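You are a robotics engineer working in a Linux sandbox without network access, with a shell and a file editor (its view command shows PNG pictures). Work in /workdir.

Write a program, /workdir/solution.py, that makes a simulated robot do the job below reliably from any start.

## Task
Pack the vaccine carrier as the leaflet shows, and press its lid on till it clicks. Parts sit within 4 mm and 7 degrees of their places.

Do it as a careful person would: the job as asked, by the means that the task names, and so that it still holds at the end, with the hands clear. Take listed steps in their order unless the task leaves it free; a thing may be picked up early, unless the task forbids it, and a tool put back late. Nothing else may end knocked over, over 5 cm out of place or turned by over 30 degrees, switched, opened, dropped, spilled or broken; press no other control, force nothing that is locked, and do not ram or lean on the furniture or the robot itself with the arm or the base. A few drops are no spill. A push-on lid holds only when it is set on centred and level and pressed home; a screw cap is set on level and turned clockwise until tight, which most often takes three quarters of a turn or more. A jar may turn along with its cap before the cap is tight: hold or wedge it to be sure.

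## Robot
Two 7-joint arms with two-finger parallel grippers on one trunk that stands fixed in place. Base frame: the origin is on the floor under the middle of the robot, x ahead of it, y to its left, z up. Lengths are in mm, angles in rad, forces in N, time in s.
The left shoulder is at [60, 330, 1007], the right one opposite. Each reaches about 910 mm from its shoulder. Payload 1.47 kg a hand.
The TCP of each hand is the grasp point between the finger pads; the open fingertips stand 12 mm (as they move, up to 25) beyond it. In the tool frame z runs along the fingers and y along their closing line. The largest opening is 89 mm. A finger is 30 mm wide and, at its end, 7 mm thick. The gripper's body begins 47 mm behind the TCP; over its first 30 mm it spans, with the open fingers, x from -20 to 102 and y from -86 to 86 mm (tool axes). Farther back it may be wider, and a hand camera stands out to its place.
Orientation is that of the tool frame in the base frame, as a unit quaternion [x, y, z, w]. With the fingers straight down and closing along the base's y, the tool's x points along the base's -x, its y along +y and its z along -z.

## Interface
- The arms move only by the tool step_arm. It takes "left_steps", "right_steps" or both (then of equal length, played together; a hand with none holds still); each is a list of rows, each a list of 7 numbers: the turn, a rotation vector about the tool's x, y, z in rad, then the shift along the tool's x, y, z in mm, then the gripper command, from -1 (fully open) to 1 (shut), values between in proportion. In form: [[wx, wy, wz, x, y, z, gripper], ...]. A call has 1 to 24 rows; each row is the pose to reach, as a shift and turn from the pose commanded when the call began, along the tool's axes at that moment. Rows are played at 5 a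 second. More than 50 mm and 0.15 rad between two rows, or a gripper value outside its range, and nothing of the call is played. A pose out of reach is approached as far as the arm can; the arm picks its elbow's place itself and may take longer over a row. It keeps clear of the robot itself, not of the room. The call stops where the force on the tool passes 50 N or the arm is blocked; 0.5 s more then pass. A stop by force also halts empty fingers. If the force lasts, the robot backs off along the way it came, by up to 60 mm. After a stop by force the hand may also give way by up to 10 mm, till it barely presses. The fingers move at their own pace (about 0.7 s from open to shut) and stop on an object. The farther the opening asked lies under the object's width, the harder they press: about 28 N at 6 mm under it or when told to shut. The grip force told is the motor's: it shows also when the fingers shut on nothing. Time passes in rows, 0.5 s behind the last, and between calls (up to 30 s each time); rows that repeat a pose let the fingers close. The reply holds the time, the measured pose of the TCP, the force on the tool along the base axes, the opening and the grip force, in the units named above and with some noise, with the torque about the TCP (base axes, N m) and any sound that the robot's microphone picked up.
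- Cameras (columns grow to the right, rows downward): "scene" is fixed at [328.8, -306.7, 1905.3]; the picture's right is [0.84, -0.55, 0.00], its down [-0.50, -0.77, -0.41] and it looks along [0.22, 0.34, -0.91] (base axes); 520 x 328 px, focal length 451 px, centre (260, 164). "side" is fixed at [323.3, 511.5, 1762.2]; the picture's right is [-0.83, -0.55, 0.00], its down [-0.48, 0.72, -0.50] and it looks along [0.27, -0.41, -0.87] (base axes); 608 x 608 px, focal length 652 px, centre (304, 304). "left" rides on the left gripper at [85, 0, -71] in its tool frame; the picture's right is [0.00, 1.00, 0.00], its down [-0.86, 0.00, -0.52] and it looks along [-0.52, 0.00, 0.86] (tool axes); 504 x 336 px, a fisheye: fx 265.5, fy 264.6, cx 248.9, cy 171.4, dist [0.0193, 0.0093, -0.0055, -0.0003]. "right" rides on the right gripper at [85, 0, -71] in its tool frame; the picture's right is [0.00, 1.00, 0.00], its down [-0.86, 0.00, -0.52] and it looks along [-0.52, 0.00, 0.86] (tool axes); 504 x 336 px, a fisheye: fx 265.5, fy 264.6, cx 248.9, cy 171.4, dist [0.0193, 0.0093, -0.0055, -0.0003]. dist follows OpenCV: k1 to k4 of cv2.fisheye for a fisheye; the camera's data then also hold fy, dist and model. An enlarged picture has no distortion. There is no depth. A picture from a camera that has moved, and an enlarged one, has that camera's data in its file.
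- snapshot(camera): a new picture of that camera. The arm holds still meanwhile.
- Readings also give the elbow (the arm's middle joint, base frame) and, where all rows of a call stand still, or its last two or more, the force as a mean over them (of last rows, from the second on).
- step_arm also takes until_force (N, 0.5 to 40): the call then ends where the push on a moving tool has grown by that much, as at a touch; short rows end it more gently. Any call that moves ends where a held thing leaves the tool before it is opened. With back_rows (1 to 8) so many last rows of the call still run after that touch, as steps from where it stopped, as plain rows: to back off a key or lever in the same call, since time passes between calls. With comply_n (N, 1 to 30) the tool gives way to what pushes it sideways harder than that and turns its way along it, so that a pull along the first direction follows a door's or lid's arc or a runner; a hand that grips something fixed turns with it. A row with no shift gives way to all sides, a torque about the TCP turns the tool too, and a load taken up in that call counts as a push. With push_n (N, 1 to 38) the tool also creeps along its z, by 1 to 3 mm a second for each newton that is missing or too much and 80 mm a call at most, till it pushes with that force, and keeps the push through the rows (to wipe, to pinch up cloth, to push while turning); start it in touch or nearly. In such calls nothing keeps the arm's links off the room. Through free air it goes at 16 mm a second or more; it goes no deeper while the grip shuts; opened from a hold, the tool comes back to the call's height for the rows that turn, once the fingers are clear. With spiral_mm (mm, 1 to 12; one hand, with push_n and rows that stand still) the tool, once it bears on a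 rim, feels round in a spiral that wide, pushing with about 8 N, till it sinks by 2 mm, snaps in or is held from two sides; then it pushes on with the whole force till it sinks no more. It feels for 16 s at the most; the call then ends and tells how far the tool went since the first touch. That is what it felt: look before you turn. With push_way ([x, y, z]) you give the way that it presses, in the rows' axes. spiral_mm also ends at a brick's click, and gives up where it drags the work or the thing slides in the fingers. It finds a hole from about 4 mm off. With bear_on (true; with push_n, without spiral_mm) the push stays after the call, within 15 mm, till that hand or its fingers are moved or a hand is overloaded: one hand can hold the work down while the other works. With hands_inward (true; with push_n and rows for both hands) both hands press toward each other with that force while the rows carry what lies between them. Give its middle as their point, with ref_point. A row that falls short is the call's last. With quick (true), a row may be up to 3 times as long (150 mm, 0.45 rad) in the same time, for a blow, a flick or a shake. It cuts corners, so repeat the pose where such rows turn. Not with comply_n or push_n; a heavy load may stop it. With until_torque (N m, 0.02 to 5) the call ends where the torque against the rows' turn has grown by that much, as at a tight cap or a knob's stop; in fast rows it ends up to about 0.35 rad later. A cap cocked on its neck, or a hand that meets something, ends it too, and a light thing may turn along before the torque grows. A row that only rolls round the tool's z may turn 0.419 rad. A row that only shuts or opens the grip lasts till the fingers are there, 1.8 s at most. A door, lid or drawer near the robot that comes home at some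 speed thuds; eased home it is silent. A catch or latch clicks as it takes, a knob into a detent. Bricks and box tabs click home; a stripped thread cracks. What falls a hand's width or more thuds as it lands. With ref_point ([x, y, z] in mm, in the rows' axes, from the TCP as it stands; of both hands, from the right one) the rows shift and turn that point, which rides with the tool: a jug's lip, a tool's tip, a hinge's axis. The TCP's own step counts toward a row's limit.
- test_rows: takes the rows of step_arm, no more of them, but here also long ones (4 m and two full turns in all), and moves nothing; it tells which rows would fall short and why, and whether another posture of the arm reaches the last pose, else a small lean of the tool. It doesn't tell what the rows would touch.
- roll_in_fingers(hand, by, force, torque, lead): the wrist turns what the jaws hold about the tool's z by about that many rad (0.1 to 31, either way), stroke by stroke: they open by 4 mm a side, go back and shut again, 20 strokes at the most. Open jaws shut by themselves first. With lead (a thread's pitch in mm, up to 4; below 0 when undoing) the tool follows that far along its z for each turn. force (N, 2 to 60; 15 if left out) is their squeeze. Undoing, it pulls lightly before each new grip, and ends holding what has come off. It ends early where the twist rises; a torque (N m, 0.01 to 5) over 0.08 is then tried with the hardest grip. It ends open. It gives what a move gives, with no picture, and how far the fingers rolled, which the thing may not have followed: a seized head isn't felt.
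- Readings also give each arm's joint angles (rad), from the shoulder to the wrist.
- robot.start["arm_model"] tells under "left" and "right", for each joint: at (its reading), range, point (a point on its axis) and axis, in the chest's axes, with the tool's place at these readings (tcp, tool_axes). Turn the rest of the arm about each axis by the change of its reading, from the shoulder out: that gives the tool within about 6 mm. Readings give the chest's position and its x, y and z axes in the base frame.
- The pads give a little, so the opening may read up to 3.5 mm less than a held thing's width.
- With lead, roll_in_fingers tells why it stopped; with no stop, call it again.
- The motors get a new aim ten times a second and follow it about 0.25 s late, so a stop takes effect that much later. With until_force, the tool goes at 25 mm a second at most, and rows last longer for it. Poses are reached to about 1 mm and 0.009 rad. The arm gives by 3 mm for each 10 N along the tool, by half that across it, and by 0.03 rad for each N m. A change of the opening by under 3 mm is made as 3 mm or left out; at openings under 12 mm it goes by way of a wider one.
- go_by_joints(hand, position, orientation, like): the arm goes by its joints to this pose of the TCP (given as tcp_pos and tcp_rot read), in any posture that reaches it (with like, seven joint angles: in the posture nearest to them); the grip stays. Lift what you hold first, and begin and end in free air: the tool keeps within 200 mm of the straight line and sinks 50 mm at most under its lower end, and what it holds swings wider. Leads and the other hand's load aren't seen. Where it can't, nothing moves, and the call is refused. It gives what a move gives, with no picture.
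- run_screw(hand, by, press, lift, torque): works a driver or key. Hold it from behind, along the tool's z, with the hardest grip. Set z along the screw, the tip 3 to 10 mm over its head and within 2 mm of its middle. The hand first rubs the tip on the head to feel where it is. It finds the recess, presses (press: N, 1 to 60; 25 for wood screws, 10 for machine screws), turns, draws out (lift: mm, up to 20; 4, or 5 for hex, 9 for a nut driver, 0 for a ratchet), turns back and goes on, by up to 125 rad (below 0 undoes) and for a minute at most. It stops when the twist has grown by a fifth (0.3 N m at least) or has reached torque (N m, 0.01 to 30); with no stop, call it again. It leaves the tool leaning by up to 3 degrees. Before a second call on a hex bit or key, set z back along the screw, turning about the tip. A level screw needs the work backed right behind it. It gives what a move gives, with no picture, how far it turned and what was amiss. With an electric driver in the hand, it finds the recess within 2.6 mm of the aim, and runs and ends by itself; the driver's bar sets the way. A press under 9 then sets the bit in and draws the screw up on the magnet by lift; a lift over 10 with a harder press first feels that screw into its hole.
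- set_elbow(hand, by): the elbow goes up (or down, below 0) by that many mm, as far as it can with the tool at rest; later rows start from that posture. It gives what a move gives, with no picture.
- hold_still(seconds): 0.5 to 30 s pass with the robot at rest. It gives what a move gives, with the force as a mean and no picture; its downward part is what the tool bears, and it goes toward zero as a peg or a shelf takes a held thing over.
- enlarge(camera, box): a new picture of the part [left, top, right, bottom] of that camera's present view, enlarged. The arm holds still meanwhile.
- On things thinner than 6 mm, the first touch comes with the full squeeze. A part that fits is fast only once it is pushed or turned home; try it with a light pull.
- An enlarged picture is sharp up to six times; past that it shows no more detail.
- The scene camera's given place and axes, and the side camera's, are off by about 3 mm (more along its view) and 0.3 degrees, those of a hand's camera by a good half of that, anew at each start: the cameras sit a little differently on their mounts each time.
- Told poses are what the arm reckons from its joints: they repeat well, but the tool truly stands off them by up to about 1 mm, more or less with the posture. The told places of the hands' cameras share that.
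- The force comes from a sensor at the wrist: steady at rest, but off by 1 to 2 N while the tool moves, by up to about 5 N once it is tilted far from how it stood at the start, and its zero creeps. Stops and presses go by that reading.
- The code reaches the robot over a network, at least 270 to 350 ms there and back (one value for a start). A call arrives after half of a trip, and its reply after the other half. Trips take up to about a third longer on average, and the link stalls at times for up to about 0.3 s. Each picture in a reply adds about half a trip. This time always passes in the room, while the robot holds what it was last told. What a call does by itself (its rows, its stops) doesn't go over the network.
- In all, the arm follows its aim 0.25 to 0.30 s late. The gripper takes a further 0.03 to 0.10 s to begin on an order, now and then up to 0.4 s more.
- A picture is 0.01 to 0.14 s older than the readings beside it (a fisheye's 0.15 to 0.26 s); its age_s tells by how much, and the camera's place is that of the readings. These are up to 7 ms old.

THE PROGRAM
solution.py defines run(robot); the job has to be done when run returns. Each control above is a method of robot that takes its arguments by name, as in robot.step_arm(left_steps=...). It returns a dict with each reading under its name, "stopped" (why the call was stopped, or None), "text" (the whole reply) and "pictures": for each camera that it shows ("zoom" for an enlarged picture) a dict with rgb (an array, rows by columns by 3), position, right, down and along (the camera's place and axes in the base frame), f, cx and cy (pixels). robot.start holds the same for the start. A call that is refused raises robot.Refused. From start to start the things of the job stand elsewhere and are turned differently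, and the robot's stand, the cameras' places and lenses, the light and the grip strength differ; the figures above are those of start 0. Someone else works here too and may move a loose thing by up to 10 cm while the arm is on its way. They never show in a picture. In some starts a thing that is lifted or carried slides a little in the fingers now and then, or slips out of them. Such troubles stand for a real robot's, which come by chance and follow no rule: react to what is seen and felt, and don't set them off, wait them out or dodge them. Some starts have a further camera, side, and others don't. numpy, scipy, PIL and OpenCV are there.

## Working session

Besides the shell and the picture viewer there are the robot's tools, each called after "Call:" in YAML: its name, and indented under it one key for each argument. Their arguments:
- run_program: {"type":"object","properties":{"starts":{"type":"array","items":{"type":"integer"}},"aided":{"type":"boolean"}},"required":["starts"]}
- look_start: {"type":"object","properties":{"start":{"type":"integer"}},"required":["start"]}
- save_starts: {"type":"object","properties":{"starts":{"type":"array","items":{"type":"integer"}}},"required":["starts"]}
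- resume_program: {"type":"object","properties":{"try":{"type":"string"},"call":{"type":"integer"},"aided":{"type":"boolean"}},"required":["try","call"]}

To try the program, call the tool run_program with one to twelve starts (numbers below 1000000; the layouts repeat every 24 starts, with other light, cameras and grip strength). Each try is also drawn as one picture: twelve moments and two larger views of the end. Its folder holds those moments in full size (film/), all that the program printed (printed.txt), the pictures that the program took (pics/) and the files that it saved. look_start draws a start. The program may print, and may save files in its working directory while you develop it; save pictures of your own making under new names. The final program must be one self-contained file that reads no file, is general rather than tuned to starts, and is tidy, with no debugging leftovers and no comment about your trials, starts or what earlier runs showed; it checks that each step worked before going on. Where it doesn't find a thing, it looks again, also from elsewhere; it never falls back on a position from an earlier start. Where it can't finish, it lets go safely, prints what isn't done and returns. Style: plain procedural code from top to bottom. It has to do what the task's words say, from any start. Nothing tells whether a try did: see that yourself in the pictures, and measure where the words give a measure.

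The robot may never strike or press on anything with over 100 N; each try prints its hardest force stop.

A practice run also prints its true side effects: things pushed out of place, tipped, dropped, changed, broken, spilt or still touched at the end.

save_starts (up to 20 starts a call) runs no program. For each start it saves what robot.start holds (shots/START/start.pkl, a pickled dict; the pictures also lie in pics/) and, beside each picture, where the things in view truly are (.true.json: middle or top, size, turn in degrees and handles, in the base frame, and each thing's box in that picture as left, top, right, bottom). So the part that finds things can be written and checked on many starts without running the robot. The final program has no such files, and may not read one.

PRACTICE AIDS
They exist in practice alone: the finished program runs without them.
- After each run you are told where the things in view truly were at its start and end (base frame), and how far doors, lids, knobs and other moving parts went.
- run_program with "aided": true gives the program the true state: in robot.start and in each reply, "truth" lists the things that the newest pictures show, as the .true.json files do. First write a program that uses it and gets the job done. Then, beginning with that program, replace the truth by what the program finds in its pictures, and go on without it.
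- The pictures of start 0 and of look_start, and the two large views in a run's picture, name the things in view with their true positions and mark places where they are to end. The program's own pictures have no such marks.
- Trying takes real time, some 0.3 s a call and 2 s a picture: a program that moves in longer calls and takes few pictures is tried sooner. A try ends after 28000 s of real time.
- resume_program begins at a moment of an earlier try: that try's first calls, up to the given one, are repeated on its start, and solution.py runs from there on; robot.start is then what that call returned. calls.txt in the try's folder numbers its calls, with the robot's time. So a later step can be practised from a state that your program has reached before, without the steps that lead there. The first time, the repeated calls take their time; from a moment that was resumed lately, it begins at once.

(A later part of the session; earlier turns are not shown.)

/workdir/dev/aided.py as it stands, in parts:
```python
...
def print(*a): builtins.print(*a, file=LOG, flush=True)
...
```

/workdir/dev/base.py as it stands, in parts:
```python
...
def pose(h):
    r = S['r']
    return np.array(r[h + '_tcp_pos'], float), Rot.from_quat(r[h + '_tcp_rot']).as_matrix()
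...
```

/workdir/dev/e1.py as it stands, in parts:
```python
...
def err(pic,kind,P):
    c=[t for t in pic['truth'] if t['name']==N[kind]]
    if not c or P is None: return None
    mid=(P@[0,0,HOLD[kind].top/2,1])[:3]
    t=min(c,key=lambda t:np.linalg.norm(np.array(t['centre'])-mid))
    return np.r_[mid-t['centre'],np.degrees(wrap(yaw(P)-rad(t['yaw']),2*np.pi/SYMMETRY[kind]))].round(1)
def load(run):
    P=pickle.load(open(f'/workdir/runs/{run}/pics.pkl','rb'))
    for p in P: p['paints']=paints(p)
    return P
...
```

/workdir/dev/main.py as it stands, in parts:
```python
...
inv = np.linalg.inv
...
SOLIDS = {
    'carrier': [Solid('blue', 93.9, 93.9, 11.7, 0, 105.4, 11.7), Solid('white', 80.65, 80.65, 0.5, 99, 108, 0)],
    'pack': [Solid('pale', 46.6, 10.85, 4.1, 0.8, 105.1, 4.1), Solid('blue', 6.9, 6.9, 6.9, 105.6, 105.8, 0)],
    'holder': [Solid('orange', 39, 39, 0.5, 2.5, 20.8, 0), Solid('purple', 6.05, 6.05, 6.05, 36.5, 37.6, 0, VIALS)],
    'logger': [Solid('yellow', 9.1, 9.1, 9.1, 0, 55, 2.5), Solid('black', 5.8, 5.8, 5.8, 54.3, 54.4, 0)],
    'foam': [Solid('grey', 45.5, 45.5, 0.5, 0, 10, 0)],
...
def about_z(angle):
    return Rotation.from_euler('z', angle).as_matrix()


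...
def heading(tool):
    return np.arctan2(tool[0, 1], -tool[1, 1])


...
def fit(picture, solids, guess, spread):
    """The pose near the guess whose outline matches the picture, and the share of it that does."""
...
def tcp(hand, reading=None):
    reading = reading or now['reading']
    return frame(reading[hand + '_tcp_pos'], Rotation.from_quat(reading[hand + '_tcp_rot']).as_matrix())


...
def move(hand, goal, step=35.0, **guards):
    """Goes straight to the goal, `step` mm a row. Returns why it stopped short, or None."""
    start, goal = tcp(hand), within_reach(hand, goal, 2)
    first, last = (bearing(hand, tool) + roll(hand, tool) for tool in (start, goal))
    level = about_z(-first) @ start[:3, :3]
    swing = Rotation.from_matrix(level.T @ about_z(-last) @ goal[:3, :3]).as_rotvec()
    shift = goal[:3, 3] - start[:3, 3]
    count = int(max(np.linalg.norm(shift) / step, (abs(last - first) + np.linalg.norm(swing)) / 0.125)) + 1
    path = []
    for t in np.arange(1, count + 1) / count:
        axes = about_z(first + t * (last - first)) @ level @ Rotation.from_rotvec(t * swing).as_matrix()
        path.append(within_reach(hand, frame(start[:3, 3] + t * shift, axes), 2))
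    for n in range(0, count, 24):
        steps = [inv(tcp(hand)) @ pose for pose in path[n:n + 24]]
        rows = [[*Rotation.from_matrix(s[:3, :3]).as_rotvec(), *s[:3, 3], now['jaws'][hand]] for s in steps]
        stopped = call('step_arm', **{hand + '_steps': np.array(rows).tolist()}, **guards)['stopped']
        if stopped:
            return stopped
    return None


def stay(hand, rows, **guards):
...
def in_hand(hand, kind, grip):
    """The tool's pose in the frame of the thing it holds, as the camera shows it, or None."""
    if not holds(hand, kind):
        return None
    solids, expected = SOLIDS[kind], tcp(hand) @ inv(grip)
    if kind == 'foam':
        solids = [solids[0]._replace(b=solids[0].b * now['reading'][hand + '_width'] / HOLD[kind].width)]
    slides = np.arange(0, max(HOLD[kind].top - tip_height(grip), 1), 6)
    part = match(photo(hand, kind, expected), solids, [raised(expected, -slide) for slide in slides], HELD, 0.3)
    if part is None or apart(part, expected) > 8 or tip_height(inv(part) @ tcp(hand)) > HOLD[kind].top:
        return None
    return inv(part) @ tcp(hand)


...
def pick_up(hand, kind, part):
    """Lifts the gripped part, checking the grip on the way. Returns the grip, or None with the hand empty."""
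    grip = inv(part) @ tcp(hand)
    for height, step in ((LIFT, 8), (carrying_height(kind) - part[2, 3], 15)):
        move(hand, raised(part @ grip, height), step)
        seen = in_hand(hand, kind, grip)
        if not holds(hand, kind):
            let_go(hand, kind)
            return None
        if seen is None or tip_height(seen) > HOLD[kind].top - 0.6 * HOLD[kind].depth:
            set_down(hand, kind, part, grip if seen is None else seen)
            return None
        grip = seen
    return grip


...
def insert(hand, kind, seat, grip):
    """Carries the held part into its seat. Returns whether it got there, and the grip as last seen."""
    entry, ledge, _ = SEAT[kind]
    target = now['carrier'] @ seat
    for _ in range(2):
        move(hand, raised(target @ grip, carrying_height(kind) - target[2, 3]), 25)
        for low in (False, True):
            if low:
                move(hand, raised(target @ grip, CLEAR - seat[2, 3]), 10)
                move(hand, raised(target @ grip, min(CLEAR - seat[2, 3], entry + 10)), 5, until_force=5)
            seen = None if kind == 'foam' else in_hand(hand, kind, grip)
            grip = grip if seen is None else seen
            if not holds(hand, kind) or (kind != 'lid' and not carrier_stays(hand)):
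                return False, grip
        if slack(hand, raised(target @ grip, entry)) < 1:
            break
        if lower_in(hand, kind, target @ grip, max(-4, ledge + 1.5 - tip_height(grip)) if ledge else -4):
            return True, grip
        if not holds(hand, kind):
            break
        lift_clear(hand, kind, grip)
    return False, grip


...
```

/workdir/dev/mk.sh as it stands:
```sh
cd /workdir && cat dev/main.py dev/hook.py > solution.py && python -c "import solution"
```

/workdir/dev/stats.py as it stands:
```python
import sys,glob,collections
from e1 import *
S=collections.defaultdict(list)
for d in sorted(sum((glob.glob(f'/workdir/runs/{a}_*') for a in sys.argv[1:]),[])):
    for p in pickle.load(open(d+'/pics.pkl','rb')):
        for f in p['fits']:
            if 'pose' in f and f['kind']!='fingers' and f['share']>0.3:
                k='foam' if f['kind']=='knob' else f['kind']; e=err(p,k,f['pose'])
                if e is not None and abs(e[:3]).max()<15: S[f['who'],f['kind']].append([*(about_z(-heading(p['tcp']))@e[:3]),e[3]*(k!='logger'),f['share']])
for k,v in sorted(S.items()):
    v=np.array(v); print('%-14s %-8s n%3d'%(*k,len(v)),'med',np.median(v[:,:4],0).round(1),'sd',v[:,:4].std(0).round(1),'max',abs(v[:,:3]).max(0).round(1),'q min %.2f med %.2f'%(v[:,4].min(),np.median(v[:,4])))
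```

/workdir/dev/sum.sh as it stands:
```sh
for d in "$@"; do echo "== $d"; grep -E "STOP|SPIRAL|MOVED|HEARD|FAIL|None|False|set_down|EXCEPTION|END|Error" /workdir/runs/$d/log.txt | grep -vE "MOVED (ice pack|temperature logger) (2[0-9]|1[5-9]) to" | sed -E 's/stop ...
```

```bash
cd /workdir/dev && cat > e14.py <<'EOF'
import sys,glob,collections
from e1 import *
C=pickle.load(open('foam.pkl','rb'))
for zs in (0.03,0.5,1):
  for kb in (1,0):
    E=[];first=None
    for d,p,f in C:
        if f['who']=='grasp': last=(p,f); first=None
        if f['who']=='in_hand' and d.startswith('013'):
            if first is None: first=inv(p['tcp'])@f['guesses'][0]
            b=f['solids'][0][2]*45.5/45
            S=[SOLIDS['foam'][0]._replace(b=b if kb else 45.5)]
            g=p['tcp']@first
            P,q=fit(p,S,g,(3,3,zs,0.012,0.012,0.1)); R=about_z(-heading(p['tcp']))
            E.append([*(R@err(p,'foam',P)[:3]),q,*(R@err(p,'foam',g)[:3]),b])
    E=np.array(E); print(zs,kb,'fit med',np.median(E[:,:4],0).round(1),'max',abs(E[:,:3]).max(0).round(1),'qmin %.2f'%E[:,3].min(),'| guess med',np.median(E[:,4:],0).round(1),'max',abs(E[:,4:7]).max(0).round(1))
print(E.round(1))
EOF
time python e14.py
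```

```text
0.03 1 fit med [-1.   0.2 -0.3  0.7] max [2.  3.  5.1] qmin 0.47 | guess med [-0.5 -0.1 -0.3 27.3] max [1.2 1.9 5.1]
0.03 0 fit med [-1.   2.3 -0.2  0.3] max [2.1 8.6 5.1] qmin 0.24 | guess med [-0.5 -0.1 -0.3 27.3] max [1.2 1.9 5.1]
0.5 1 fit med [-1.   0.  -0.4  0.7] max [2.  2.9 5.1] qmin 0.47 | guess med [-0.5 -0.1 -0.3 27.3] max [1.2 1.9 5.1]
0.5 0 fit med [-1.   2.3 -0.3  0.3] max [2.1 8.5 5. ] qmin 0.23 | guess med [-0.5 -0.1 -0.3 27.3] max [1.2 1.9 5.1]
1 1 fit med [-1.1  0.  -0.9  0.7] max [2.2 2.8 4.9] qmin 0.47 | guess med [-0.5 -0.1 -0.3 27.3] max [1.2 1.9 5.1]
1 0 fit med [-1.1  2.4 -0.4  0.3] max [2.1 8.4 4.9] qmin 0.23 | guess med [-0.5 -0.1 -0.3 27.3] max [1.2 1.9 5.1]
[[-0.6  5.2 -0.5  0.4 -0.3 -0.7 -0.1 27.3]
 [-1.4 -8.4 -0.4  0.3 -1.1 -0.9 -0.7 27.3]
 [-1.1  4.8  0.2  0.4 -0.2 -0.6  0.6 27.3]
 [-0.6 -2.1  0.1  0.3 -0.2  0.2  0.2 27.3]
 [-1.   6.7 -1.2  0.3 -0.5  1.3 -0.7 26.7]
 [-1.   5.1 -1.5  0.4 -0.5  0.5 -1.2 26.7]
 [-1.3  4.7 -1.5  0.4 -0.5 -1.5 -1.2 27.3]
 [-1.1 -4.   0.   0.3 -0.8 -1.2 -0.3 27.3]
 [-1.8  2.4 -0.9  0.3 -1.   1.9 -1.2 26.7]
 [-1.6  0.8 -0.9  0.4 -0.9  1.5 -0.8 26.7]
 [-1.8  6.1 -2.   0.3 -0.9  1.2 -1.8 27.3]
 [-2.1  3.9 -1.8  0.3 -1.2  1.2 -1.7 27.3]
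 [ 1.   5.   4.1  0.3 -0.6 -0.1  4.4 26.5]
 [ 0.9  1.8  4.9  0.3 -1.  -0.1  5.1 26.5]
 [-1.2  5.8 -0.3  0.3 -0.5  0.9  0.4 27.3]
 [-1.6  3.3 -1.   0.3 -0.9  0.4 -0.9 27.3]
 [-1.9  5.7 -0.8  0.3 -1.2 -0.8 -0.4 27.5]
 [-1.2 -1.4 -0.4  0.4 -0.9 -0.6 -0.2 26.7]
 [-0.1  3.3  1.6  0.4  1.2  0.3 -0.3 26.5]
 [-0.9 -5.7  0.7  0.2  1.2  0.2  0.1 26.5]
 [-0.8  0.1 -0.2  0.2  0.8 -0.4  0.2 26.7]
 [-0.3 -1.8 -0.1  0.3  0.9 -1.2  0.1 26.7]
 [-1.  -0.4 -0.9  0.3 -0.7 -0.5 -0.7 32.1]
 [-0.9 -0.3 -0.3  0.2 -0.  -0.3 -0.1 28.3]
 [-1.3  0.7 -0.6  0.3 -0.4 -0.4 -0.2 28.3]]
real	0m1.723s
user	0m1.818s
sys	0m0.101s
```

```bash
cd /workdir/dev && python - <<'EOF'
s=open('main.py').read()
def rep(a,b,n=1):
    global s
    assert s.count(a)==n,(a,s.count(a))
    s=s.replace(a,b)
rep('''        return None
    return inv(part) @ tcp(hand)
''','''        return None
    return grip if kind == 'foam' else inv(part) @ tcp(hand)
''')
rep('''    """The tool's pose in the frame of the thing it holds, as the camera shows it, or None."""''','''    """The tool's pose in the frame of the thing it holds, as the camera shows it, or None.

    The foam pad is squashed out of shape by the grip, so its picture only confirms the given pose.
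    """''')
rep("seen = None if kind == 'foam' else in_hand(hand, kind, grip)","seen = in_hand(hand, kind, grip)")
open('main.py','w').write(s)
EOF
sh mk.sh; cp main.py main_v4.py
```

```text
(no output)
```

Call:
run_program:
  starts: [35,48,49,50,51,52,53,54,55,56,57,58]
  aided: true

```text
start 35: the program ran to its end; ended at 449 s after 261 calls; force stops 0; side effects: none; picture: runs/014_start35/film.png
truly, at the start (base frame, mm): vaccine carrier middle [657.0, -33.0, 794.0], turned -102.0 degrees; ice pack middle [603.0, -236.0, 797.0], turned -103.0 degrees; ice pack middle [658.0, -249.0, 797.0], turned -103.0 degrees; ice pack middle [712.0, -261.0, 797.0], turned -103.0 degrees; ice pack middle [767.0, -274.0, 797.0], turned -103.0 degrees; vial holder middle [587.0, 334.0, 774.0], turned -86.0 degrees; temperature logger middle [610.0, 254.0, 771.0], turned 48.0 degrees; foam pad middle [597.0, 176.0, 756.0], turned -86.0 degrees; carrier lid middle [757.0, 264.0, 776.0], turned -86.0 degrees; green t-shirt middle [647.0, -513.0, 792.0], its own corners (two of the hem, then the upper outer ends) [[757.0, -488.0, 795.0], [754.0, -564.0, 789.0], [675.0, -580.0, 791.0], [678.0, -451.0, 792.0]], the middle of its top edge [759.0, -511.0, 791.0], 28% lying open; white kit tray middle [697.0, 260.0, 744.0], turned -86.0 degrees; folded green t-shirt middle [666.0, -510.0, 771.0], turned -89.0 degrees; folded green t-shirt middle [665.0, -519.0, 750.0], turned -91.0 degrees
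truly, at the end (base frame, mm): vaccine carrier middle [593.0, -34.0, 794.0], turned -90.0 degrees; ice pack middle [651.0, -34.0, 812.0], turned -90.0 degrees; ice pack middle [592.0, -93.0, 812.0], turned -180.0 degrees; ice pack middle [592.0, 26.0, 812.0], turned -180.0 degrees; ice pack middle [533.0, -33.0, 812.0], turned -91.0 degrees; vial holder middle [592.0, -34.0, 790.0], turned -90.0 degrees; temperature logger middle [593.0, -33.0, 809.0], turned 33.0 degrees; foam pad middle [594.0, -35.0, 852.0], turned -90.0 degrees; carrier lid middle [593.0, -34.0, 872.0], turned -90.0 degrees; green t-shirt middle [647.0, -513.0, 792.0], its own corners (two of the hem, then the upper outer ends) [[757.0, -488.0, 795.0], [754.0, -564.0, 789.0], [675.0, -580.0, 791.0], [678.0, -451.0, 792.0]], the middle of its top edge [759.0, -511.0, 791.0], 28% lying open; folded green t-shirt middle [666.0, -510.0, 771.0], turned -89.0 degrees; folded green t-shirt middle [665.0, -519.0, 750.0], turned -91.0 degrees; ice pack rack middle [685.0, -255.0, 755.0], turned -103.0 degrees; white kit tray middle [697.0, 260.0, 744.0], turned -86.0 degrees
The carrier is packed and its lid clicked home.

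start 48: the program ran to its end; ended at 488 s after 267 calls; force stops 0; side effects: none; picture: runs/014_start48/film.png
truly, at the start (base frame, mm): vaccine carrier middle [674.0, 57.0, 794.0], turned -117.0 degrees; ice pack middle [594.0, -188.0, 797.0], turned -89.0 degrees; ice pack middle [650.0, -187.0, 797.0], turned -89.0 degrees; ice pack middle [706.0, -186.0, 797.0], turned -89.0 degrees; ice pack middle [762.0, -186.0, 797.0], turned -89.0 degrees; vial holder middle [596.0, 428.0, 774.0], turned -92.0 degrees; temperature logger middle [593.0, 353.0, 771.0], turned -92.0 degrees; foam pad middle [590.0, 271.0, 756.0], turned -92.0 degrees; carrier lid middle [758.0, 342.0, 776.0], turned -92.0 degrees; white kit tray middle [698.0, 345.0, 744.0], turned -92.0 degrees
truly, at the end (base frame, mm): vaccine carrier middle [592.0, 56.0, 794.0], turned -90.0 degrees; ice pack middle [651.0, 56.0, 812.0], turned -90.0 degrees; ice pack middle [593.0, -2.0, 812.0], turned -180.0 degrees; ice pack middle [592.0, 114.0, 812.0], turned -180.0 degrees; ice pack middle [531.0, 56.0, 812.0], turned -91.0 degrees; vial holder middle [591.0, 55.0, 790.0], turned -90.0 degrees; temperature logger middle [591.0, 55.0, 809.0], turned -121.0 degrees; foam pad middle [592.0, 57.0, 852.0], turned -89.0 degrees; carrier lid middle [592.0, 56.0, 872.0], turned 91.0 degrees; green t-shirt middle [647.0, -413.0, 792.0], its own corners (two of the hem, then the upper outer ends) [[758.0, -388.0, 795.0], [754.0, -464.0, 789.0], [675.0, -480.0, 791.0], [678.0, -351.0, 792.0]], the middle of its top edge [759.0, -411.0, 791.0], 28% lying open; folded green t-shirt middle [666.0, -410.0, 771.0], turned -89.0 degrees; folded green t-shirt middle [665.0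, -418.0, 750.0], turned -91.0 degrees; white kit tray middle [698.0, 345.0, 744.0], turned -92.0 degrees; ice pack rack middle [678.0, -187.0, 755.0], turned -89.0 degrees
The carrier is packed and its lid clicked home.

start 49: the program ran to its end; ended at 521 s after 282 calls; force stops 0; side effects: none; picture: runs/014_start49/film.png
truly, at the start (base frame, mm): vaccine carrier middle [692.0, -8.0, 794.0], turned -88.0 degrees; ice pack middle [614.0, -239.0, 797.0], turned -74.0 degrees; ice pack middle [668.0, -224.0, 797.0], turned -74.0 degrees; ice pack middle [721.0, -208.0, 797.0], turned -74.0 degrees; ice pack middle [775.0, -193.0, 797.0], turned -74.0 degrees; vial holder middle [601.0, 389.0, 774.0], turned -88.0 degrees; temperature logger middle [639.0, 305.0, 771.0], turned -9.0 degrees; foam pad middle [606.0, 231.0, 756.0], turned -88.0 degrees; carrier lid middle [768.0, 314.0, 776.0], turned -88.0 degrees; green t-shirt middle [647.0, -463.0, 792.0], its own corners (two of the hem, then the upper outer ends) [[757.0, -438.0, 795.0], [754.0, -514.0, 789.0], [675.0, -530.0, 791.0], [678.0, -401.0, 792.0]], the middle of its top edge [759.0, -461.0, 791.0], 28% lying open; folded green t-shirt middle [666.0, -460.0, 771.0], turned -89.0 degrees; folded green t-shirt middle [665.0, -469.0, 750.0], turned -91.0 degrees
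truly, at the end (base frame, mm): vaccine carrier middle [593.0, -7.0, 794.0], turned -90.0 degrees; ice pack middle [653.0, -6.0, 812.0], turned 90.0 degrees; ice pack middle [594.0, -67.0, 812.0], turned 0.0 degrees; ice pack middle [593.0, 53.0, 812.0], turned 0.0 degrees; ice pack middle [531.0, -6.0, 812.0], turned 91.0 degrees; vial holder middle [591.0, -9.0, 790.0], turned -90.0 degrees; temperature logger middle [591.0, -9.0, 809.0], turned -33.0 degrees; foam pad middle [593.0, -6.0, 852.0], turned -90.0 degrees; carrier lid middle [593.0, -7.0, 872.0], turned -90.0 degrees; green t-shirt middle [647.0, -463.0, 792.0], its own corners (two of the hem, then the upper outer ends) [[757.0, -438.0, 795.0], [754.0, -514.0, 789.0], [675.0, -530.0, 791.0], [678.0, -401.0, 792.0]], the middle of its top edge [759.0, -461.0, 791.0], 28% lying open; folded green t-shirt middle [666.0, -460.0, 771.0], turned -89.0 degrees; folded green t-shirt middle [665.0, -469.0, 750.0], turned -91.0 degrees; white kit tray middle [708.0, 313.0, 744.0], turned -88.0 degrees; ice pack rack middle [670.0, -223.0, 755.0], turned -74.0 degrees
The carrier is packed and its lid clicked home.

start 50: the program ran to its end; ended at 459 s after 261 calls; force stops 0; side effects: none; picture: runs/014_start50/film.png
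truly, at the start (base frame, mm): vaccine carrier middle [672.0, -22.0, 794.0], turned -87.0 degrees; ice pack middle [610.0, -219.0, 797.0], turned -117.0 degrees; ice pack middle [660.0, -244.0, 797.0], turned -117.0 degrees; ice pack middle [709.0, -270.0, 797.0], turned -117.0 degrees; ice pack middle [759.0, -295.0, 797.0], turned -117.0 degrees; vial holder middle [605.0, 328.0, 774.0], turned -88.0 degrees; temperature logger middle [608.0, 252.0, 771.0], turned -88.0 degrees; foam pad middle [611.0, 170.0, 756.0], turned -88.0 degrees; carrier lid middle [773.0, 254.0, 776.0], turned -88.0 degrees; ice pack rack middle [685.0, -257.0, 755.0], turned -117.0 degrees; green t-shirt middle [647.0, -513.0, 792.0], its own corners (two of the hem, then the upper outer ends) [[757.0, -488.0, 795.0], [754.0, -564.0, 789.0], [675.0, -580.0, 791.0], [678.0, -451.0, 792.0]], the middle of its top edge [759.0, -511.0, 791.0], 28% lying open; white kit tray middle [713.0, 252.0, 744.0], turned -88.0 degrees; folded green t-shirt middle [666.0, -510.0, 771.0], turned -89.0 degrees; folded green t-shirt middle [665.0, -519.0, 750.0], turned -91.0 degrees
truly, at the end (base frame, mm): vaccine carrier middle [593.0, -22.0, 794.0], turned -90.0 degrees; ice pack middle [653.0, -21.0, 812.0], turned -90.0 degrees; ice pack middle [594.0, -83.0, 812.0], turned -180.0 degrees; ice pack middle [594.0, 37.0, 812.0], turned -180.0 degrees; ice pack middle [534.0, -21.0, 812.0], turned -90.0 degrees; vial holder middle [593.0, -22.0, 790.0], turned -90.0 degrees; temperature logger middle [593.0, -22.0, 809.0], turned -93.0 degrees; foam pad middle [595.0, -22.0, 852.0], turned -90.0 degrees; carrier lid middle [593.0, -22.0, 872.0], turned -90.0 degrees; green t-shirt middle [647.0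, -513.0, 792.0], its own corners (two of the hem, then the upper outer ends) [[757.0, -488.0, 795.0], [754.0, -564.0, 789.0], [675.0, -580.0, 791.0], [678.0, -451.0, 792.0]], the middle of its top edge [759.0, -511.0, 791.0], 28% lying open; folded green t-shirt middle [666.0, -510.0, 771.0], turned -89.0 degrees; folded green t-shirt middle [665.0, -519.0, 750.0], turned -91.0 degrees; ice pack rack middle [685.0, -257.0, 755.0], turned -117.0 degrees; white kit tray middle [713.0, 252.0, 744.0], turned -88.0 degrees
The carrier is packed and its lid clicked home.

start 51: the program ran to its end; ended at 537 s after 286 calls; force stops 0; side effects: none; picture: runs/014_start51/film.png
truly, at the start (base frame, mm): vaccine carrier middle [703.0, -156.0, 794.0], turned -91.0 degrees; ice pack middle [596.0, -349.0, 797.0], turned -84.0 degrees; ice pack middle [651.0, -343.0, 797.0], turned -84.0 degrees; ice pack middle [707.0, -337.0, 797.0], turned -84.0 degrees; ice pack middle [763.0, -332.0, 797.0], turned -84.0 degrees; vial holder middle [577.0, 189.0, 774.0], turned -85.0 degrees; temperature logger middle [605.0, 111.0, 771.0], turned -24.0 degrees; foam pad middle [590.0, 32.0, 756.0], turned -85.0 degrees; carrier lid middle [748.0, 123.0, 776.0], turned -85.0 degrees; ice pack rack middle [679.0, -340.0, 755.0], turned -84.0 degrees
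truly, at the end (base frame, mm): vaccine carrier middle [591.0, -157.0, 794.0], turned -90.0 degrees; ice pack middle [651.0, -158.0, 812.0], turned 90.0 degrees; ice pack middle [591.0, -218.0, 812.0], turned 1.0 degrees; ice pack middle [591.0, -98.0, 812.0], turned 1.0 degrees; ice pack middle [533.0, -159.0, 812.0], turned 90.0 degrees; vial holder middle [590.0, -158.0, 790.0], turned -90.0 degrees; temperature logger middle [591.0, -159.0, 809.0], turned -57.0 degrees; foam pad middle [592.0, -157.0, 852.0], turned 180.0 degrees; carrier lid middle [591.0, -157.0, 872.0], turned -90.0 degrees; green t-shirt middle [647.0, -613.0, 792.0], its own corners (two of the hem, then the upper outer ends) [[757.0, -588.0, 795.0], [754.0, -664.0, 789.0], [675.0, -680.0, 791.0], [678.0, -551.0, 792.0]], the middle of its top edge [759.0, -611.0, 791.0], 28% lying open; folded green t-shirt middle [666.0, -610.0, 771.0], turned -89.0 degrees; ice pack rack middle [679.0, -340.0, 755.0], turned -84.0 degrees; folded green t-shirt middle [665.0, -619.0, 750.0], turned -91.0 degrees
The carrier is packed and its lid clicked home.

start 52: the program ran to its end; ended at 595 s after 316 calls; force stops 0; side effects: none; picture: runs/014_start52/film.png
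truly, at the start (base frame, mm): vaccine carrier middle [724.0, 88.0, 794.0], turned -94.0 degrees; ice pack middle [611.0, -132.0, 797.0], turned -88.0 degrees; ice pack middle [667.0, -131.0, 797.0], turned -88.0 degrees; ice pack middle [723.0, -129.0, 797.0], turned -88.0 degrees; ice pack middle [779.0, -128.0, 797.0], turned -88.0 degrees; vial holder middle [595.0, 426.0, 774.0], turned -87.0 degrees; temperature logger middle [599.0, 350.0, 771.0], turned -87.0 degrees; foam pad middle [603.0, 268.0, 756.0], turned -87.0 degrees; carrier lid middle [764.0, 355.0, 776.0], turned -87.0 degrees; green t-shirt middle [647.0, -413.0, 792.0], its own corners (two of the hem, then the upper outer ends) [[757.0, -388.0, 795.0], [754.0, -464.0, 789.0], [675.0, -480.0, 791.0], [678.0, -351.0, 792.0]], the middle of its top edge [759.0, -411.0, 791.0], 28% lying open
truly, at the end (base frame, mm): vaccine carrier middle [591.0, 85.0, 794.0], turned -90.0 degrees; ice pack middle [651.0, 84.0, 812.0], turned -90.0 degrees; ice pack middle [591.0, 25.0, 812.0], turned 180.0 degrees; ice pack middle [590.0, 144.0, 812.0], turned 180.0 degrees; ice pack middle [531.0, 86.0, 812.0], turned -91.0 degrees; vial holder middle [591.0, 85.0, 790.0], turned -90.0 degrees; temperature logger middle [591.0, 84.0, 809.0], turned -115.0 degrees; foam pad middle [591.0, 85.0, 852.0], turned 0.0 degrees; carrier lid middle [591.0, 85.0, 872.0], turned -91.0 degrees; green t-shirt middle [647.0, -413.0, 792.0], its own corners (two of the hem, then the upper outer ends) [[757.0, -388.0, 795.0], [754.0, -464.0, 789.0], [675.0, -480.0, 791.0], [678.0, -351.0, 792.0]], the middle of its top edge [759.0, -411.0, 791.0], 28% lying open; folded green t-shirt middle [666.0, -410.0, 771.0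], turned -89.0 degrees; folded green t-shirt middle [665.0, -419.0, 750.0], turned -91.0 degrees; white kit tray middle [704.0, 351.0, 744.0], turned -87.0 degrees; ice pack rack middle [677.0, -130.0, 755.0], turned -88.0 degrees
The carrier is packed and its lid clicked home.

start 53: the program ran to its end; ended at 522 s after 276 calls; force stops 0; side effects: none; picture: runs/014_start53/film.png
truly, at the start (base frame, mm): vaccine carrier middle [661.0, 27.0, 794.0], turned -96.0 degrees; ice pack middle [595.0, -224.0, 797.0], turned -72.0 degrees; ice pack middle [648.0, -207.0, 797.0], turned -72.0 degrees; ice pack middle [702.0, -190.0, 797.0], turned -72.0 degrees; ice pack middle [755.0, -172.0, 797.0], turned -72.0 degrees; vial holder middle [572.0, 374.0, 774.0], turned -80.0 degrees; temperature logger middle [618.0, 306.0, 771.0], turned 102.0 degrees; foam pad middle [599.0, 219.0, 756.0], turned -80.0 degrees; carrier lid middle [748.0, 324.0, 776.0], turned -80.0 degrees; ice pack rack middle [675.0, -198.0, 755.0], turned -72.0 degrees; white kit tray middle [689.0, 314.0, 744.0], turned -80.0 degrees
truly, at the end (base frame, mm): vaccine carrier middle [592.0, 26.0, 794.0], turned -90.0 degrees; ice pack middle [651.0, 26.0, 812.0], turned 89.0 degrees; ice pack middle [591.0, -33.0, 812.0], turned -1.0 degrees; ice pack middle [594.0, 85.0, 812.0], turned 0.0 degrees; ice pack middle [532.0, 26.0, 812.0], turned 89.0 degrees; vial holder middle [591.0, 26.0, 790.0], turned -90.0 degrees; temperature logger middle [591.0, 25.0, 809.0], turned 67.0 degrees; foam pad middle [593.0, 26.0, 852.0], turned -1.0 degrees; carrier lid middle [592.0, 26.0, 872.0], turned -91.0 degrees; green t-shirt middle [647.0, -463.0, 792.0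], its own corners (two of the hem, then the upper outer ends) [[757.0, -438.0, 795.0], [754.0, -514.0, 789.0], [675.0, -530.0, 791.0], [678.0, -401.0, 792.0]], the middle of its top edge [759.0, -461.0, 791.0], 28% lying open; folded green t-shirt middle [666.0, -460.0, 771.0], turned -89.0 degrees; folded green t-shirt middle [665.0, -469.0, 750.0], turned -91.0 degrees; white kit tray middle [689.0, 314.0, 744.0], turned -80.0 degrees; ice pack rack middle [665.0, -201.0, 755.0], turned -72.0 degrees
The carrier is packed and its lid clicked home.

start 54: the program ran to its end; ended at 542 s after 292 calls; force stops 0; side effects: none; picture: runs/014_start54/film.png
truly, at the start (base frame, mm): vaccine carrier middle [716.0, 80.0, 794.0], turned -81.0 degrees; ice pack middle [601.0, -185.0, 797.0], turned -85.0 degrees; ice pack middle [657.0, -180.0, 797.0], turned -85.0 degrees; ice pack middle [712.0, -176.0, 797.0], turned -85.0 degrees; ice pack middle [768.0, -172.0, 797.0], turned -85.0 degrees; vial holder middle [593.0, 435.0, 774.0], turned -91.0 degrees; temperature logger middle [633.0, 358.0, 771.0], turned 56.0 degrees; foam pad middle [590.0, 277.0, 756.0], turned -91.0 degrees; carrier lid middle [757.0, 352.0, 776.0], turned -91.0 degrees; green t-shirt middle [647.0, -413.0, 792.0], its own corners (two of the hem, then the upper outer ends) [[757.0, -388.0, 795.0], [754.0, -464.0, 789.0], [675.0, -480.0, 791.0], [678.0, -351.0, 792.0]], the middle of its top edge [759.0, -411.0, 791.0], 28% lying open; folded green t-shirt middle [666.0, -410.0, 771.0], turned -89.0 degrees; folded green t-shirt middle [665.0, -419.0, 750.0], turned -91.0 degrees
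truly, at the end (base frame, mm): vaccine carrier middle [592.0, 79.0, 794.0], turned -90.0 degrees; ice pack middle [653.0, 79.0, 812.0], turned -90.0 degrees; ice pack middle [593.0, 21.0, 812.0], turned 180.0 degrees; ice pack middle [593.0, 140.0, 812.0], turned 180.0 degrees; ice pack middle [532.0, 78.0, 812.0], turned -90.0 degrees; vial holder middle [591.0, 79.0, 790.0], turned -90.0 degrees; temperature logger middle [591.0, 79.0, 809.0], turned 33.0 degrees; foam pad middle [593.0, 78.0, 852.0], turned -90.0 degrees; carrier lid middle [592.0, 79.0, 872.0], turned 90.0 degrees; green t-shirt middle [647.0, -413.0, 792.0], its own corners (two of the hem, then the upper outer ends) [[757.0, -388.0, 795.0], [754.0, -464.0, 789.0], [675.0, -480.0, 791.0], [678.0, -351.0, 792.0]], the middle of its top edge [759.0, -411.0, 791.0], 28% lying open; folded green t-shirt middle [666.0, -410.0, 771.0], turned -89.0 degrees; folded green t-shirt middle [665.0, -419.0, 750.0], turned -91.0 degrees; white kit tray middle [697.0, 353.0, 744.0], turned -91.0 degrees; ice pack rack middle [668.0, -180.0, 755.0], turned -86.0 degrees
The carrier is packed and its lid clicked home.

start 55: the program ran to its end; ended at 501 s after 285 calls; force stops 0; side effects: none; picture: runs/014_start55/film.png
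truly, at the start (base frame, mm): vaccine carrier middle [661.0, -120.0, 794.0], turned -99.0 degrees; ice pack middle [601.0, -395.0, 797.0], turned -83.0 degrees; ice pack middle [657.0, -389.0, 797.0], turned -83.0 degrees; ice pack middle [712.0, -382.0, 797.0], turned -83.0 degrees; ice pack middle [768.0, -375.0, 797.0], turned -83.0 degrees; vial holder middle [585.0, 227.0, 774.0], turned -89.0 degrees; temperature logger middle [630.0, 146.0, 771.0], turned -123.0 degrees; foam pad middle [588.0, 69.0, 756.0], turned -89.0 degrees; carrier lid middle [752.0, 150.0, 776.0], turned -89.0 degrees; white kit tray middle [692.0, 149.0, 744.0], turned -89.0 degrees
truly, at the end (base frame, mm): vaccine carrier middle [593.0, -121.0, 794.0], turned -90.0 degrees; ice pack middle [594.0, -181.0, 812.0], turned -1.0 degrees; ice pack middle [652.0, -120.0, 812.0], turned 90.0 degrees; ice pack middle [591.0, -62.0, 812.0], turned 1.0 degrees; ice pack middle [532.0, -120.0, 812.0], turned 91.0 degrees; vial holder middle [594.0, -122.0, 790.0], turned -89.0 degrees; temperature logger middle [594.0, -121.0, 809.0], turned -151.0 degrees; foam pad middle [593.0, -122.0, 852.0], turned -179.0 degrees; carrier lid middle [593.0, -121.0, 872.0], turned -89.0 degrees; green t-shirt middle [647.0, -613.0, 792.0], its own corners (two of the hem, then the upper outer ends) [[757.0, -588.0, 795.0], [754.0, -664.0, 789.0], [675.0, -680.0, 791.0], [678.0, -551.0, 792.0]], the middle of its top edge [759.0, -611.0, 791.0], 28% lying open; ice pack rack middle [684.0, -385.0, 755.0], turned -83.0 degrees; folded green t-shirt middle [666.0, -610.0, 771.0], turned -89.0 degrees; folded green t-shirt middle [665.0, -619.0, 750.0], turned -91.0 degrees; white kit tray middle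 [692.0, 149.0, 744.0], turned -89.0 degrees
The carrier is packed and its lid clicked home.

start 56: the program ran to its end; ended at 513 s after 278 calls; force stops 0; side effects: none; picture: runs/014_start56/film.png
truly, at the start (base frame, mm): vaccine carrier middle [726.0, 85.0, 794.0], turned -98.0 degrees; ice pack middle [618.0, -108.0, 797.0], turned -96.0 degrees; ice pack middle [674.0, -114.0, 797.0], turned -96.0 degrees; ice pack middle [730.0, -119.0, 797.0], turned -96.0 degrees; ice pack middle [785.0, -124.0, 797.0], turned -96.0 degrees; vial holder middle [590.0, 425.0, 774.0], turned -90.0 degrees; temperature logger middle [613.0, 357.0, 771.0], turned -7.0 degrees; foam pad middle [590.0, 267.0, 756.0], turned -90.0 degrees; carrier lid middle [755.0, 345.0, 776.0], turned -90.0 degrees; white kit tray middle [695.0, 345.0, 744.0], turned -90.0 degrees; green t-shirt middle [647.0, -413.0, 792.0], its own corners (two of the hem, then the upper outer ends) [[758.0, -388.0, 795.0], [754.0, -464.0, 789.0], [675.0, -480.0, 791.0], [678.0, -351.0, 792.0]], the middle of its top edge [759.0, -411.0, 791.0], 28% lying open
truly, at the end (base frame, mm): vaccine carrier middle [594.0, 83.0, 794.0], turned -90.0 degrees; ice pack middle [652.0, 83.0, 812.0], turned -90.0 degrees; ice pack middle [594.0, 21.0, 812.0], turned 180.0 degrees; ice pack middle [593.0, 143.0, 812.0], turned 180.0 degrees; ice pack middle [534.0, 83.0, 812.0], turned -90.0 degrees; vial holder middle [592.0, 83.0, 790.0], turned -90.0 degrees; temperature logger middle [593.0, 84.0, 809.0], turned -44.0 degrees; foam pad middle [594.0, 83.0, 852.0], turned -90.0 degrees; carrier lid middle [594.0, 83.0, 872.0], turned 90.0 degrees; green t-shirt middle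 [647.0, -413.0, 792.0], its own corners (two of the hem, then the upper outer ends) [[758.0, -388.0, 795.0], [754.0, -464.0, 789.0], [675.0, -480.0, 791.0], [678.0, -351.0, 792.0]], the middle of its top edge [759.0, -411.0, 791.0], 28% lying open; folded green t-shirt middle [666.0, -410.0, 771.0], turned -89.0 degrees; folded green t-shirt middle [665.0, -418.0, 750.0], turned -91.0 degrees; white kit tray middle [695.0, 345.0, 744.0], turned -90.0 degrees
The carrier is packed and its lid clicked home.

start 57: the program ran to its end; ended at 485 s after 260 calls; force stops 0; side effects: none; picture: runs/014_start57/film.png
truly, at the start (base frame, mm): vaccine carrier middle [686.0, -64.0, 794.0], turned -92.0 degrees; ice pack middle [600.0, -257.0, 797.0], turned -93.0 degrees; ice pack middle [656.0, -260.0, 797.0], turned -93.0 degrees; ice pack middle [712.0, -263.0, 797.0], turned -93.0 degrees; ice pack middle [768.0, -266.0, 797.0], turned -93.0 degrees; vial holder middle [614.0, 328.0, 774.0], turned -95.0 degrees; temperature logger middle [608.0, 252.0, 771.0], turned -95.0 degrees; foam pad middle [601.0, 170.0, 756.0], turned -95.0 degrees; carrier lid middle [772.0, 234.0, 776.0], turned -95.0 degrees; white kit tray middle [712.0, 239.0, 744.0], turned -95.0 degrees; green t-shirt middle [647.0, -513.0, 792.0], its own corners (two of the hem, then the upper outer ends) [[757.0, -488.0, 795.0], [754.0, -564.0, 789.0], [675.0, -580.0, 791.0], [678.0, -451.0, 792.0]], the middle of its top edge [759.0, -511.0, 791.0], 28% lying open
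truly, at the end (base frame, mm): vaccine carrier middle [591.0, -66.0, 794.0], turned -90.0 degrees; ice pack middle [651.0, -66.0, 812.0], turned -91.0 degrees; ice pack middle [591.0, -126.0, 812.0], turned 179.0 degrees; ice pack middle [590.0, -8.0, 812.0], turned 179.0 degrees; ice pack middle [532.0, -66.0, 812.0], turned -90.0 degrees; vial holder middle [590.0, -66.0, 790.0], turned -90.0 degrees; temperature logger middle [590.0, -66.0, 809.0], turned -111.0 degrees; foam pad middle [591.0, -67.0, 852.0], turned 0.0 degrees; carrier lid middle [591.0, -66.0, 872.0], turned -90.0 degrees; green t-shirt middle [647.0, -513.0, 792.0], its own corners (two of the hem, then the upper outer ends) [[757.0, -488.0, 795.0], [754.0, -564.0, 789.0], [675.0, -580.0, 791.0], [678.0, -451.0, 792.0]], the middle of its top edge [759.0, -511.0, 791.0], 28% lying open; folded green t-shirt middle [666.0, -510.0, 771.0], turned -89.0 degrees; folded green t-shirt middle [665.0, -519.0, 750.0], turned -91.0 degrees; ice pack rack middle [683.0, -262.0, 755.0], turned -93.0 degrees; white kit tray middle [712.0, 239.0, 744.0], turned -95.0 degrees
The carrier is packed and its lid clicked home.

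start 58: the program ran to its end; ended at 491 s after 271 calls; force stops 0; side effects: none; picture: runs/014_start58/film.png
truly, at the start (base frame, mm): vaccine carrier middle [715.0, 91.0, 794.0], turned -90.0 degrees; ice pack middle [616.0, -137.0, 797.0], turned -117.0 degrees; ice pack middle [666.0, -162.0, 797.0], turned -117.0 degrees; ice pack middle [716.0, -187.0, 797.0], turned -117.0 degrees; ice pack middle [766.0, -212.0, 797.0], turned -117.0 degrees; vial holder middle [596.0, 424.0, 774.0], turned -88.0 degrees; temperature logger middle [584.0, 338.0, 771.0], turned -148.0 degrees; foam pad middle [601.0, 267.0, 756.0], turned -88.0 degrees; carrier lid middle [764.0, 350.0, 776.0], turned -88.0 degrees; white kit tray middle [704.0, 348.0, 744.0], turned -88.0 degrees; green t-shirt middle [647.0, -413.0, 792.0], its own corners (two of the hem, then the upper outer ends) [[757.0, -388.0, 795.0], [754.0, -464.0, 789.0], [675.0, -480.0, 791.0], [678.0, -351.0, 792.0]], the middle of its top edge [759.0, -411.0, 791.0], 28% lying open; folded green t-shirt middle [666.0, -410.0, 771.0], turned -89.0 degrees; folded green t-shirt middle [665.0, -419.0, 750.0], turned -91.0 degrees
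truly, at the end (base frame, mm): vaccine carrier middle [592.0, 90.0, 794.0], turned -90.0 degrees; ice pack middle [653.0, 91.0, 812.0], turned -91.0 degrees; ice pack middle [592.0, 30.0, 812.0], turned 180.0 degrees; ice pack middle [593.0, 151.0, 812.0], turned 180.0 degrees; ice pack middle [532.0, 91.0, 812.0], turned -90.0 degrees; vial holder middle [592.0, 91.0, 790.0], turned -90.0 degrees; temperature logger middle [592.0, 91.0, 809.0], turned 177.0 degrees; foam pad middle [593.0, 91.0, 852.0], turned -90.0 degrees; carrier lid middle [592.0, 90.0, 872.0], turned 90.0 degrees; green t-shirt middle [647.0, -413.0, 792.0], its own corners (two of the hem, then the upper outer ends) [[757.0, -388.0, 795.0], [754.0, -464.0, 789.0], [675.0, -480.0, 791.0], [678.0, -351.0, 792.0]], the middle of its top edge [759.0, -411.0, 791.0], 28% lying open; folded green t-shirt middle [666.0, -410.0, 771.0], turned -89.0 degrees; folded green t-shirt middle [665.0, -419.0, 750.0], turned -91.0 degrees; white kit tray middle [704.0, 348.0, 744.0], turned -88.0 degrees; ice pack rack middle [691.0, -174.0, 755.0], turned -117.0 degrees
The carrier is packed and its lid clicked home.
```

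```bash
cd /workdir; R=$(ls runs | grep 014_); sh dev/sum.sh $R | grep -vE "HEARD snap|END mounts|STOP.*\[\(\[59[0-9]\.[0-9], -?[0-9.]+, 9(0[0-9]|1[0-9])\.[0-9]\]" | cut -c1-150; cd dev; python stats.py 014
```

```text
== 014_start35
[166 t=292] STOP row 2 touch [([590.9, -32.4, 829.1], [0.2, -0.1, 1.0])]
[226 t=385] STOP row 7 touch [([590.8, -34.2, 875.6], [0.6, -0.6, 0.1])]
== 014_start48
[171 t=323] STOP row 24 touch [([591.3, 56.5, 830.6], [-0.4, 0.4, 0.4])]
[172 t=324] MOVED vial holder 4 to [590.0, 57.0, 790.0] -90.0 0
[231 t=417] STOP row 7 touch [([590.2, 57.4, 875.9], [-0.3, 0.0, 0.3])]
== 014_start49
[160 t=311] MOVED vial holder 30 to [620.0, 366.0, 774.0] -88.0 0
[161 t=311] match grasp holder q 0.19 FAIL [614.7, 382.4, 737.8] yaw 1.7 tilt 0.0 ERR [-5.3, 16.4, -6.2] yaw -0.3 ttilt 0
[161 t=311] < grasp None
[187 t=358] STOP row 2 touch [([591.0, -5.9, 829.4], [-0.1, -0.5, 1.3])]
[188 t=360] MOVED vial holder 4 to [591.0, -6.0, 790.0] -90.0 0
[247 t=454] STOP row 8 touch [([591.0, -5.4, 875.7], [0.3, 0.0, 0.9])]
== 014_start50
[166 t=297] STOP row 2 touch [([591.1, -21.1, 828.5], [-0.7, 0.3, 1.1])]
[218 t=383] in_hand None w 13.0 gf 28.0
[226 t=394] STOP row 7 touch [([591.6, -19.9, 874.9], [0.1, 0.0, 0.7])]
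== 014_start51
[168 t=307] STOP row 2 touch [([586.2, -153.2, 829.5], [0.6, 0.3, 0.0])]
[219 t=403] < grasp None
[239 t=450] in_hand None w 13.3 gf 27.3
[247 t=461] STOP row 7 touch [([591.4, -154.9, 875.9], [0.1, -0.7, 0.8])]
[279 t=518] STOP row 7 touch [([589.8, -148.8, 911.2], [0.5, 0.1, -0.6])]
== 014_start52
[9 t=26] MOVED vaccine carrier 71 to [669.0, 43.0, 794.0] -95.0 0
[10 t=26] match grasp carrier q 0.06 FAIL [727.3, 72.9, 740.7] yaw -94.5 tilt 0.0 ERR [58.3, 29.9, 0.7] yaw 0.5 ttilt 0
[10 t=26] < grasp None
[10 t=26] < drag False
[181 t=354] STOP stopped in row 4 (left hand): the held thing left the tool; the commanded pose is now the [([595.2, 425.4, 840.3], [0.0, 0.0, 0.2])]
[181 t=354] in_hand None w 0.0 gf 22.3
[208 t=402] STOP row 2 touch [([591.5, 84.9, 829.0], [-0.2, 0.3, 0.2])]
[268 t=500] STOP row 7 touch [([589.4, 85.6, 876.4], [-0.3, -0.1, 1.1])]
[285 t=532] STOP stopped in row 4 (left hand): the held thing left the tool; the commanded pose is now the [([764.5, 355.8, 842.7], [-0.7, -0.2, 0.3])
[285 t=532] in_hand None w 0.0 gf 22.4
== 014_start53
[181 t=355] STOP row 2 touch [([590.9, 27.7, 830.0], [0.5, -0.2, 0.1])]
[241 t=456] STOP row 7 touch [([590.5, 28.8, 876.9], [0.3, -0.2, 0.1])]
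== 014_start54
[186 t=354] STOP row 2 touch [([588.7, 79.2, 829.5], [-0.6, 0.4, 0.1])]
[231 t=430] < grasp None
[256 t=472] STOP row 6 touch [([589.9, 78.9, 882.6], [0.1, 0.2, 1.0])]
[285 t=525] STOP row 7 touch [([590.4, 79.5, 922.8], [-0.1, 0.4, -0.5])]
== 014_start55
[33 t=65] > set_down right pack
[34 t=68] STOP row 2 touch [([656.4, -389.2, 864.3], [0.3, -0.1, 0.8])]
[37 t=72] < set_down 
[246 t=430] STOP row 6 touch [([592.3, -120.1, 885.1], [-0.3, 0.5, 0.8])]
== 014_start56
[9 t=25] MOVED vaccine carrier 60 to [673.0, 56.0, 794.0] -98.0 0
[10 t=25] match grasp carrier q 0.07 FAIL [738.8, 84.1, 738.8] yaw -92.5 tilt 0.0 ERR [65.8, 28.1, -1.2] yaw 5.5 ttilt 0
[10 t=25] < grasp None
[10 t=25] < drag False
[180 t=349] STOP row 24 touch [([590.6, 84.7, 828.8], [-0.5, -0.5, -1.0])]
[242 t=445] STOP row 7 touch [([590.9, 84.7, 876.1], [-0.5, -1.0, 0.4])]
== 014_start57
[165 t=312] STOP row 24 touch [([591.5, -65.9, 830.1], [0.0, -0.2, 0.2])]
[166 t=314] MOVED vial holder 4 to [590.0, -65.0, 790.0] -90.0 0
[196 t=364] MOVED temperature logger 14 to [589.0, -65.0, 809.0] -111.0 0
[217 t=404] in_hand None w 13.3 gf 27.7
[225 t=415] STOP row 7 touch [([590.3, -65.8, 876.5], [-0.1, 0.5, 0.6])]
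== 014_start58
[168 t=311] STOP row 2 touch [([591.4, 91.0, 828.2], [0.4, 0.3, 1.4])]
[209 t=382] MOVED foam pad 55 to [592.0, 321.0, 756.0] -90.0 0
[210 t=382] match grasp foam q 0.26 FAIL [591.7, 269.9, 742.4] yaw 2.5 tilt 0.0 ERR [-0.3, -51.1, -1.6] yaw 2.5 ttilt 0
[210 t=382] < grasp None
[235 t=422] STOP row 7 touch [([590.1, 91.7, 875.1], [0.1, 0.0, 0.4])]
carrier_stays  carrier  n168 med [ 0.5  0.2 -0.6  0.1] sd [0.7 1.1 0.7 0.3] max [2.3 5.4 2. ] q min 0.45 med 0.72
grasp          carrier  n 24 med [0.5 0.5 0.4 0. ] sd [0.5 1.2 0.6 0.3] max [1.2 2.4 1.9] q min 0.47 med 0.60
grasp          foam     n 28 med [-0.6 -0.3 -0.4  0. ] sd [0.8 2.4 1.  0.3] max [1.9 9.7 2.3] q min 0.61 med 0.71
grasp          holder   n 26 med [-0.6  0.2  0.8  0. ] sd [0.5 0.6 0.7 0.2] max [1.6 1.3 1.5] q min 0.46 med 0.70
grasp          lid      n 26 med [-0.8  0.2  0.4  0. ] sd [0.4 0.6 0.9 0.2] max [1.8 1.1 1.7] q min 0.75 med 0.87
grasp          logger   n 24 med [0.4 0.1 1.6 0. ] sd [0.7 0.5 1.  0. ] max [1.7 1.1 3.9] q min 0.42 med 0.71
grasp          pack     n106 med [ 0.2  0.3 -0.3  0.1] sd [0.6 0.6 0.7 0.3] max [1.6 1.4 1.9] q min 0.60 med 0.91
in_hand        foam     n 48 med [ 2.1 -0.1 -0.6  0. ] sd [4.1 0.7 3.  0.3] max [ 9.9  1.8 10.6] q min 0.55 med 0.68
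in_hand        holder   n 48 med [-0.5  0.2  0.6  0. ] sd [0.7 0.5 0.7 0.3] max [3.1 1.2 1.9] q min 0.60 med 0.63
in_hand        lid      n 48 med [-0.6  0.1  0.4  0.1] sd [0.6 0.6 0.9 0.3] max [1.8 1.3 1.8] q min 0.69 med 0.77
in_hand        logger   n 48 med [0.1 0.  0.6 0. ] sd [0.7 0.7 0.8 0. ] max [1.6 1.8 2.7] q min 0.42 med 0.61
in_hand        pack     n193 med [ 0.2  0.1 -0.9  0. ] sd [0.7 0.6 0.8 0.3] max [2.  1.5 2.7] q min 0.44 med 0.73
inspect        holder   n 12 med [-0.3 -0.2 -0.5 -0. ] sd [0.4 0.7 1.1 0.3] max [1.5 1.2 3.1] q min 0.50 med 0.55
inspect        knob     n 12 med [-0.2 -0.2 -0.6  0. ] sd [0.5 0.6 0.7 0.4] max [1.1 1.1 2. ] q min 0.92 med 0.97
inspect        lid      n 12 med [-0.5 -0.1  0.   0.1] sd [0.5 0.4 0.7 0.2] max [1.2 1.2 1.9] q min 0.94 med 0.95
inspect        logger   n 12 med [-0.1  0.  -0.2  0. ] sd [0.5 0.5 0.7 0. ] max [1.  1.1 1.4] q min 1.00 med 1.00
inspect        pack     n 48 med [-0.6  0.2  0.8  0. ] sd [0.8 0.6 1.  0.4] max [1.9 1.8 3. ] q min 0.60 med 0.65
view_carrier   carrier  n116 med [-0.5  0.1 -0.6  0.1] sd [0.7 0.5 0.7 0.3] max [1.9 1.5 2.2] q min 0.94 med 0.96
```

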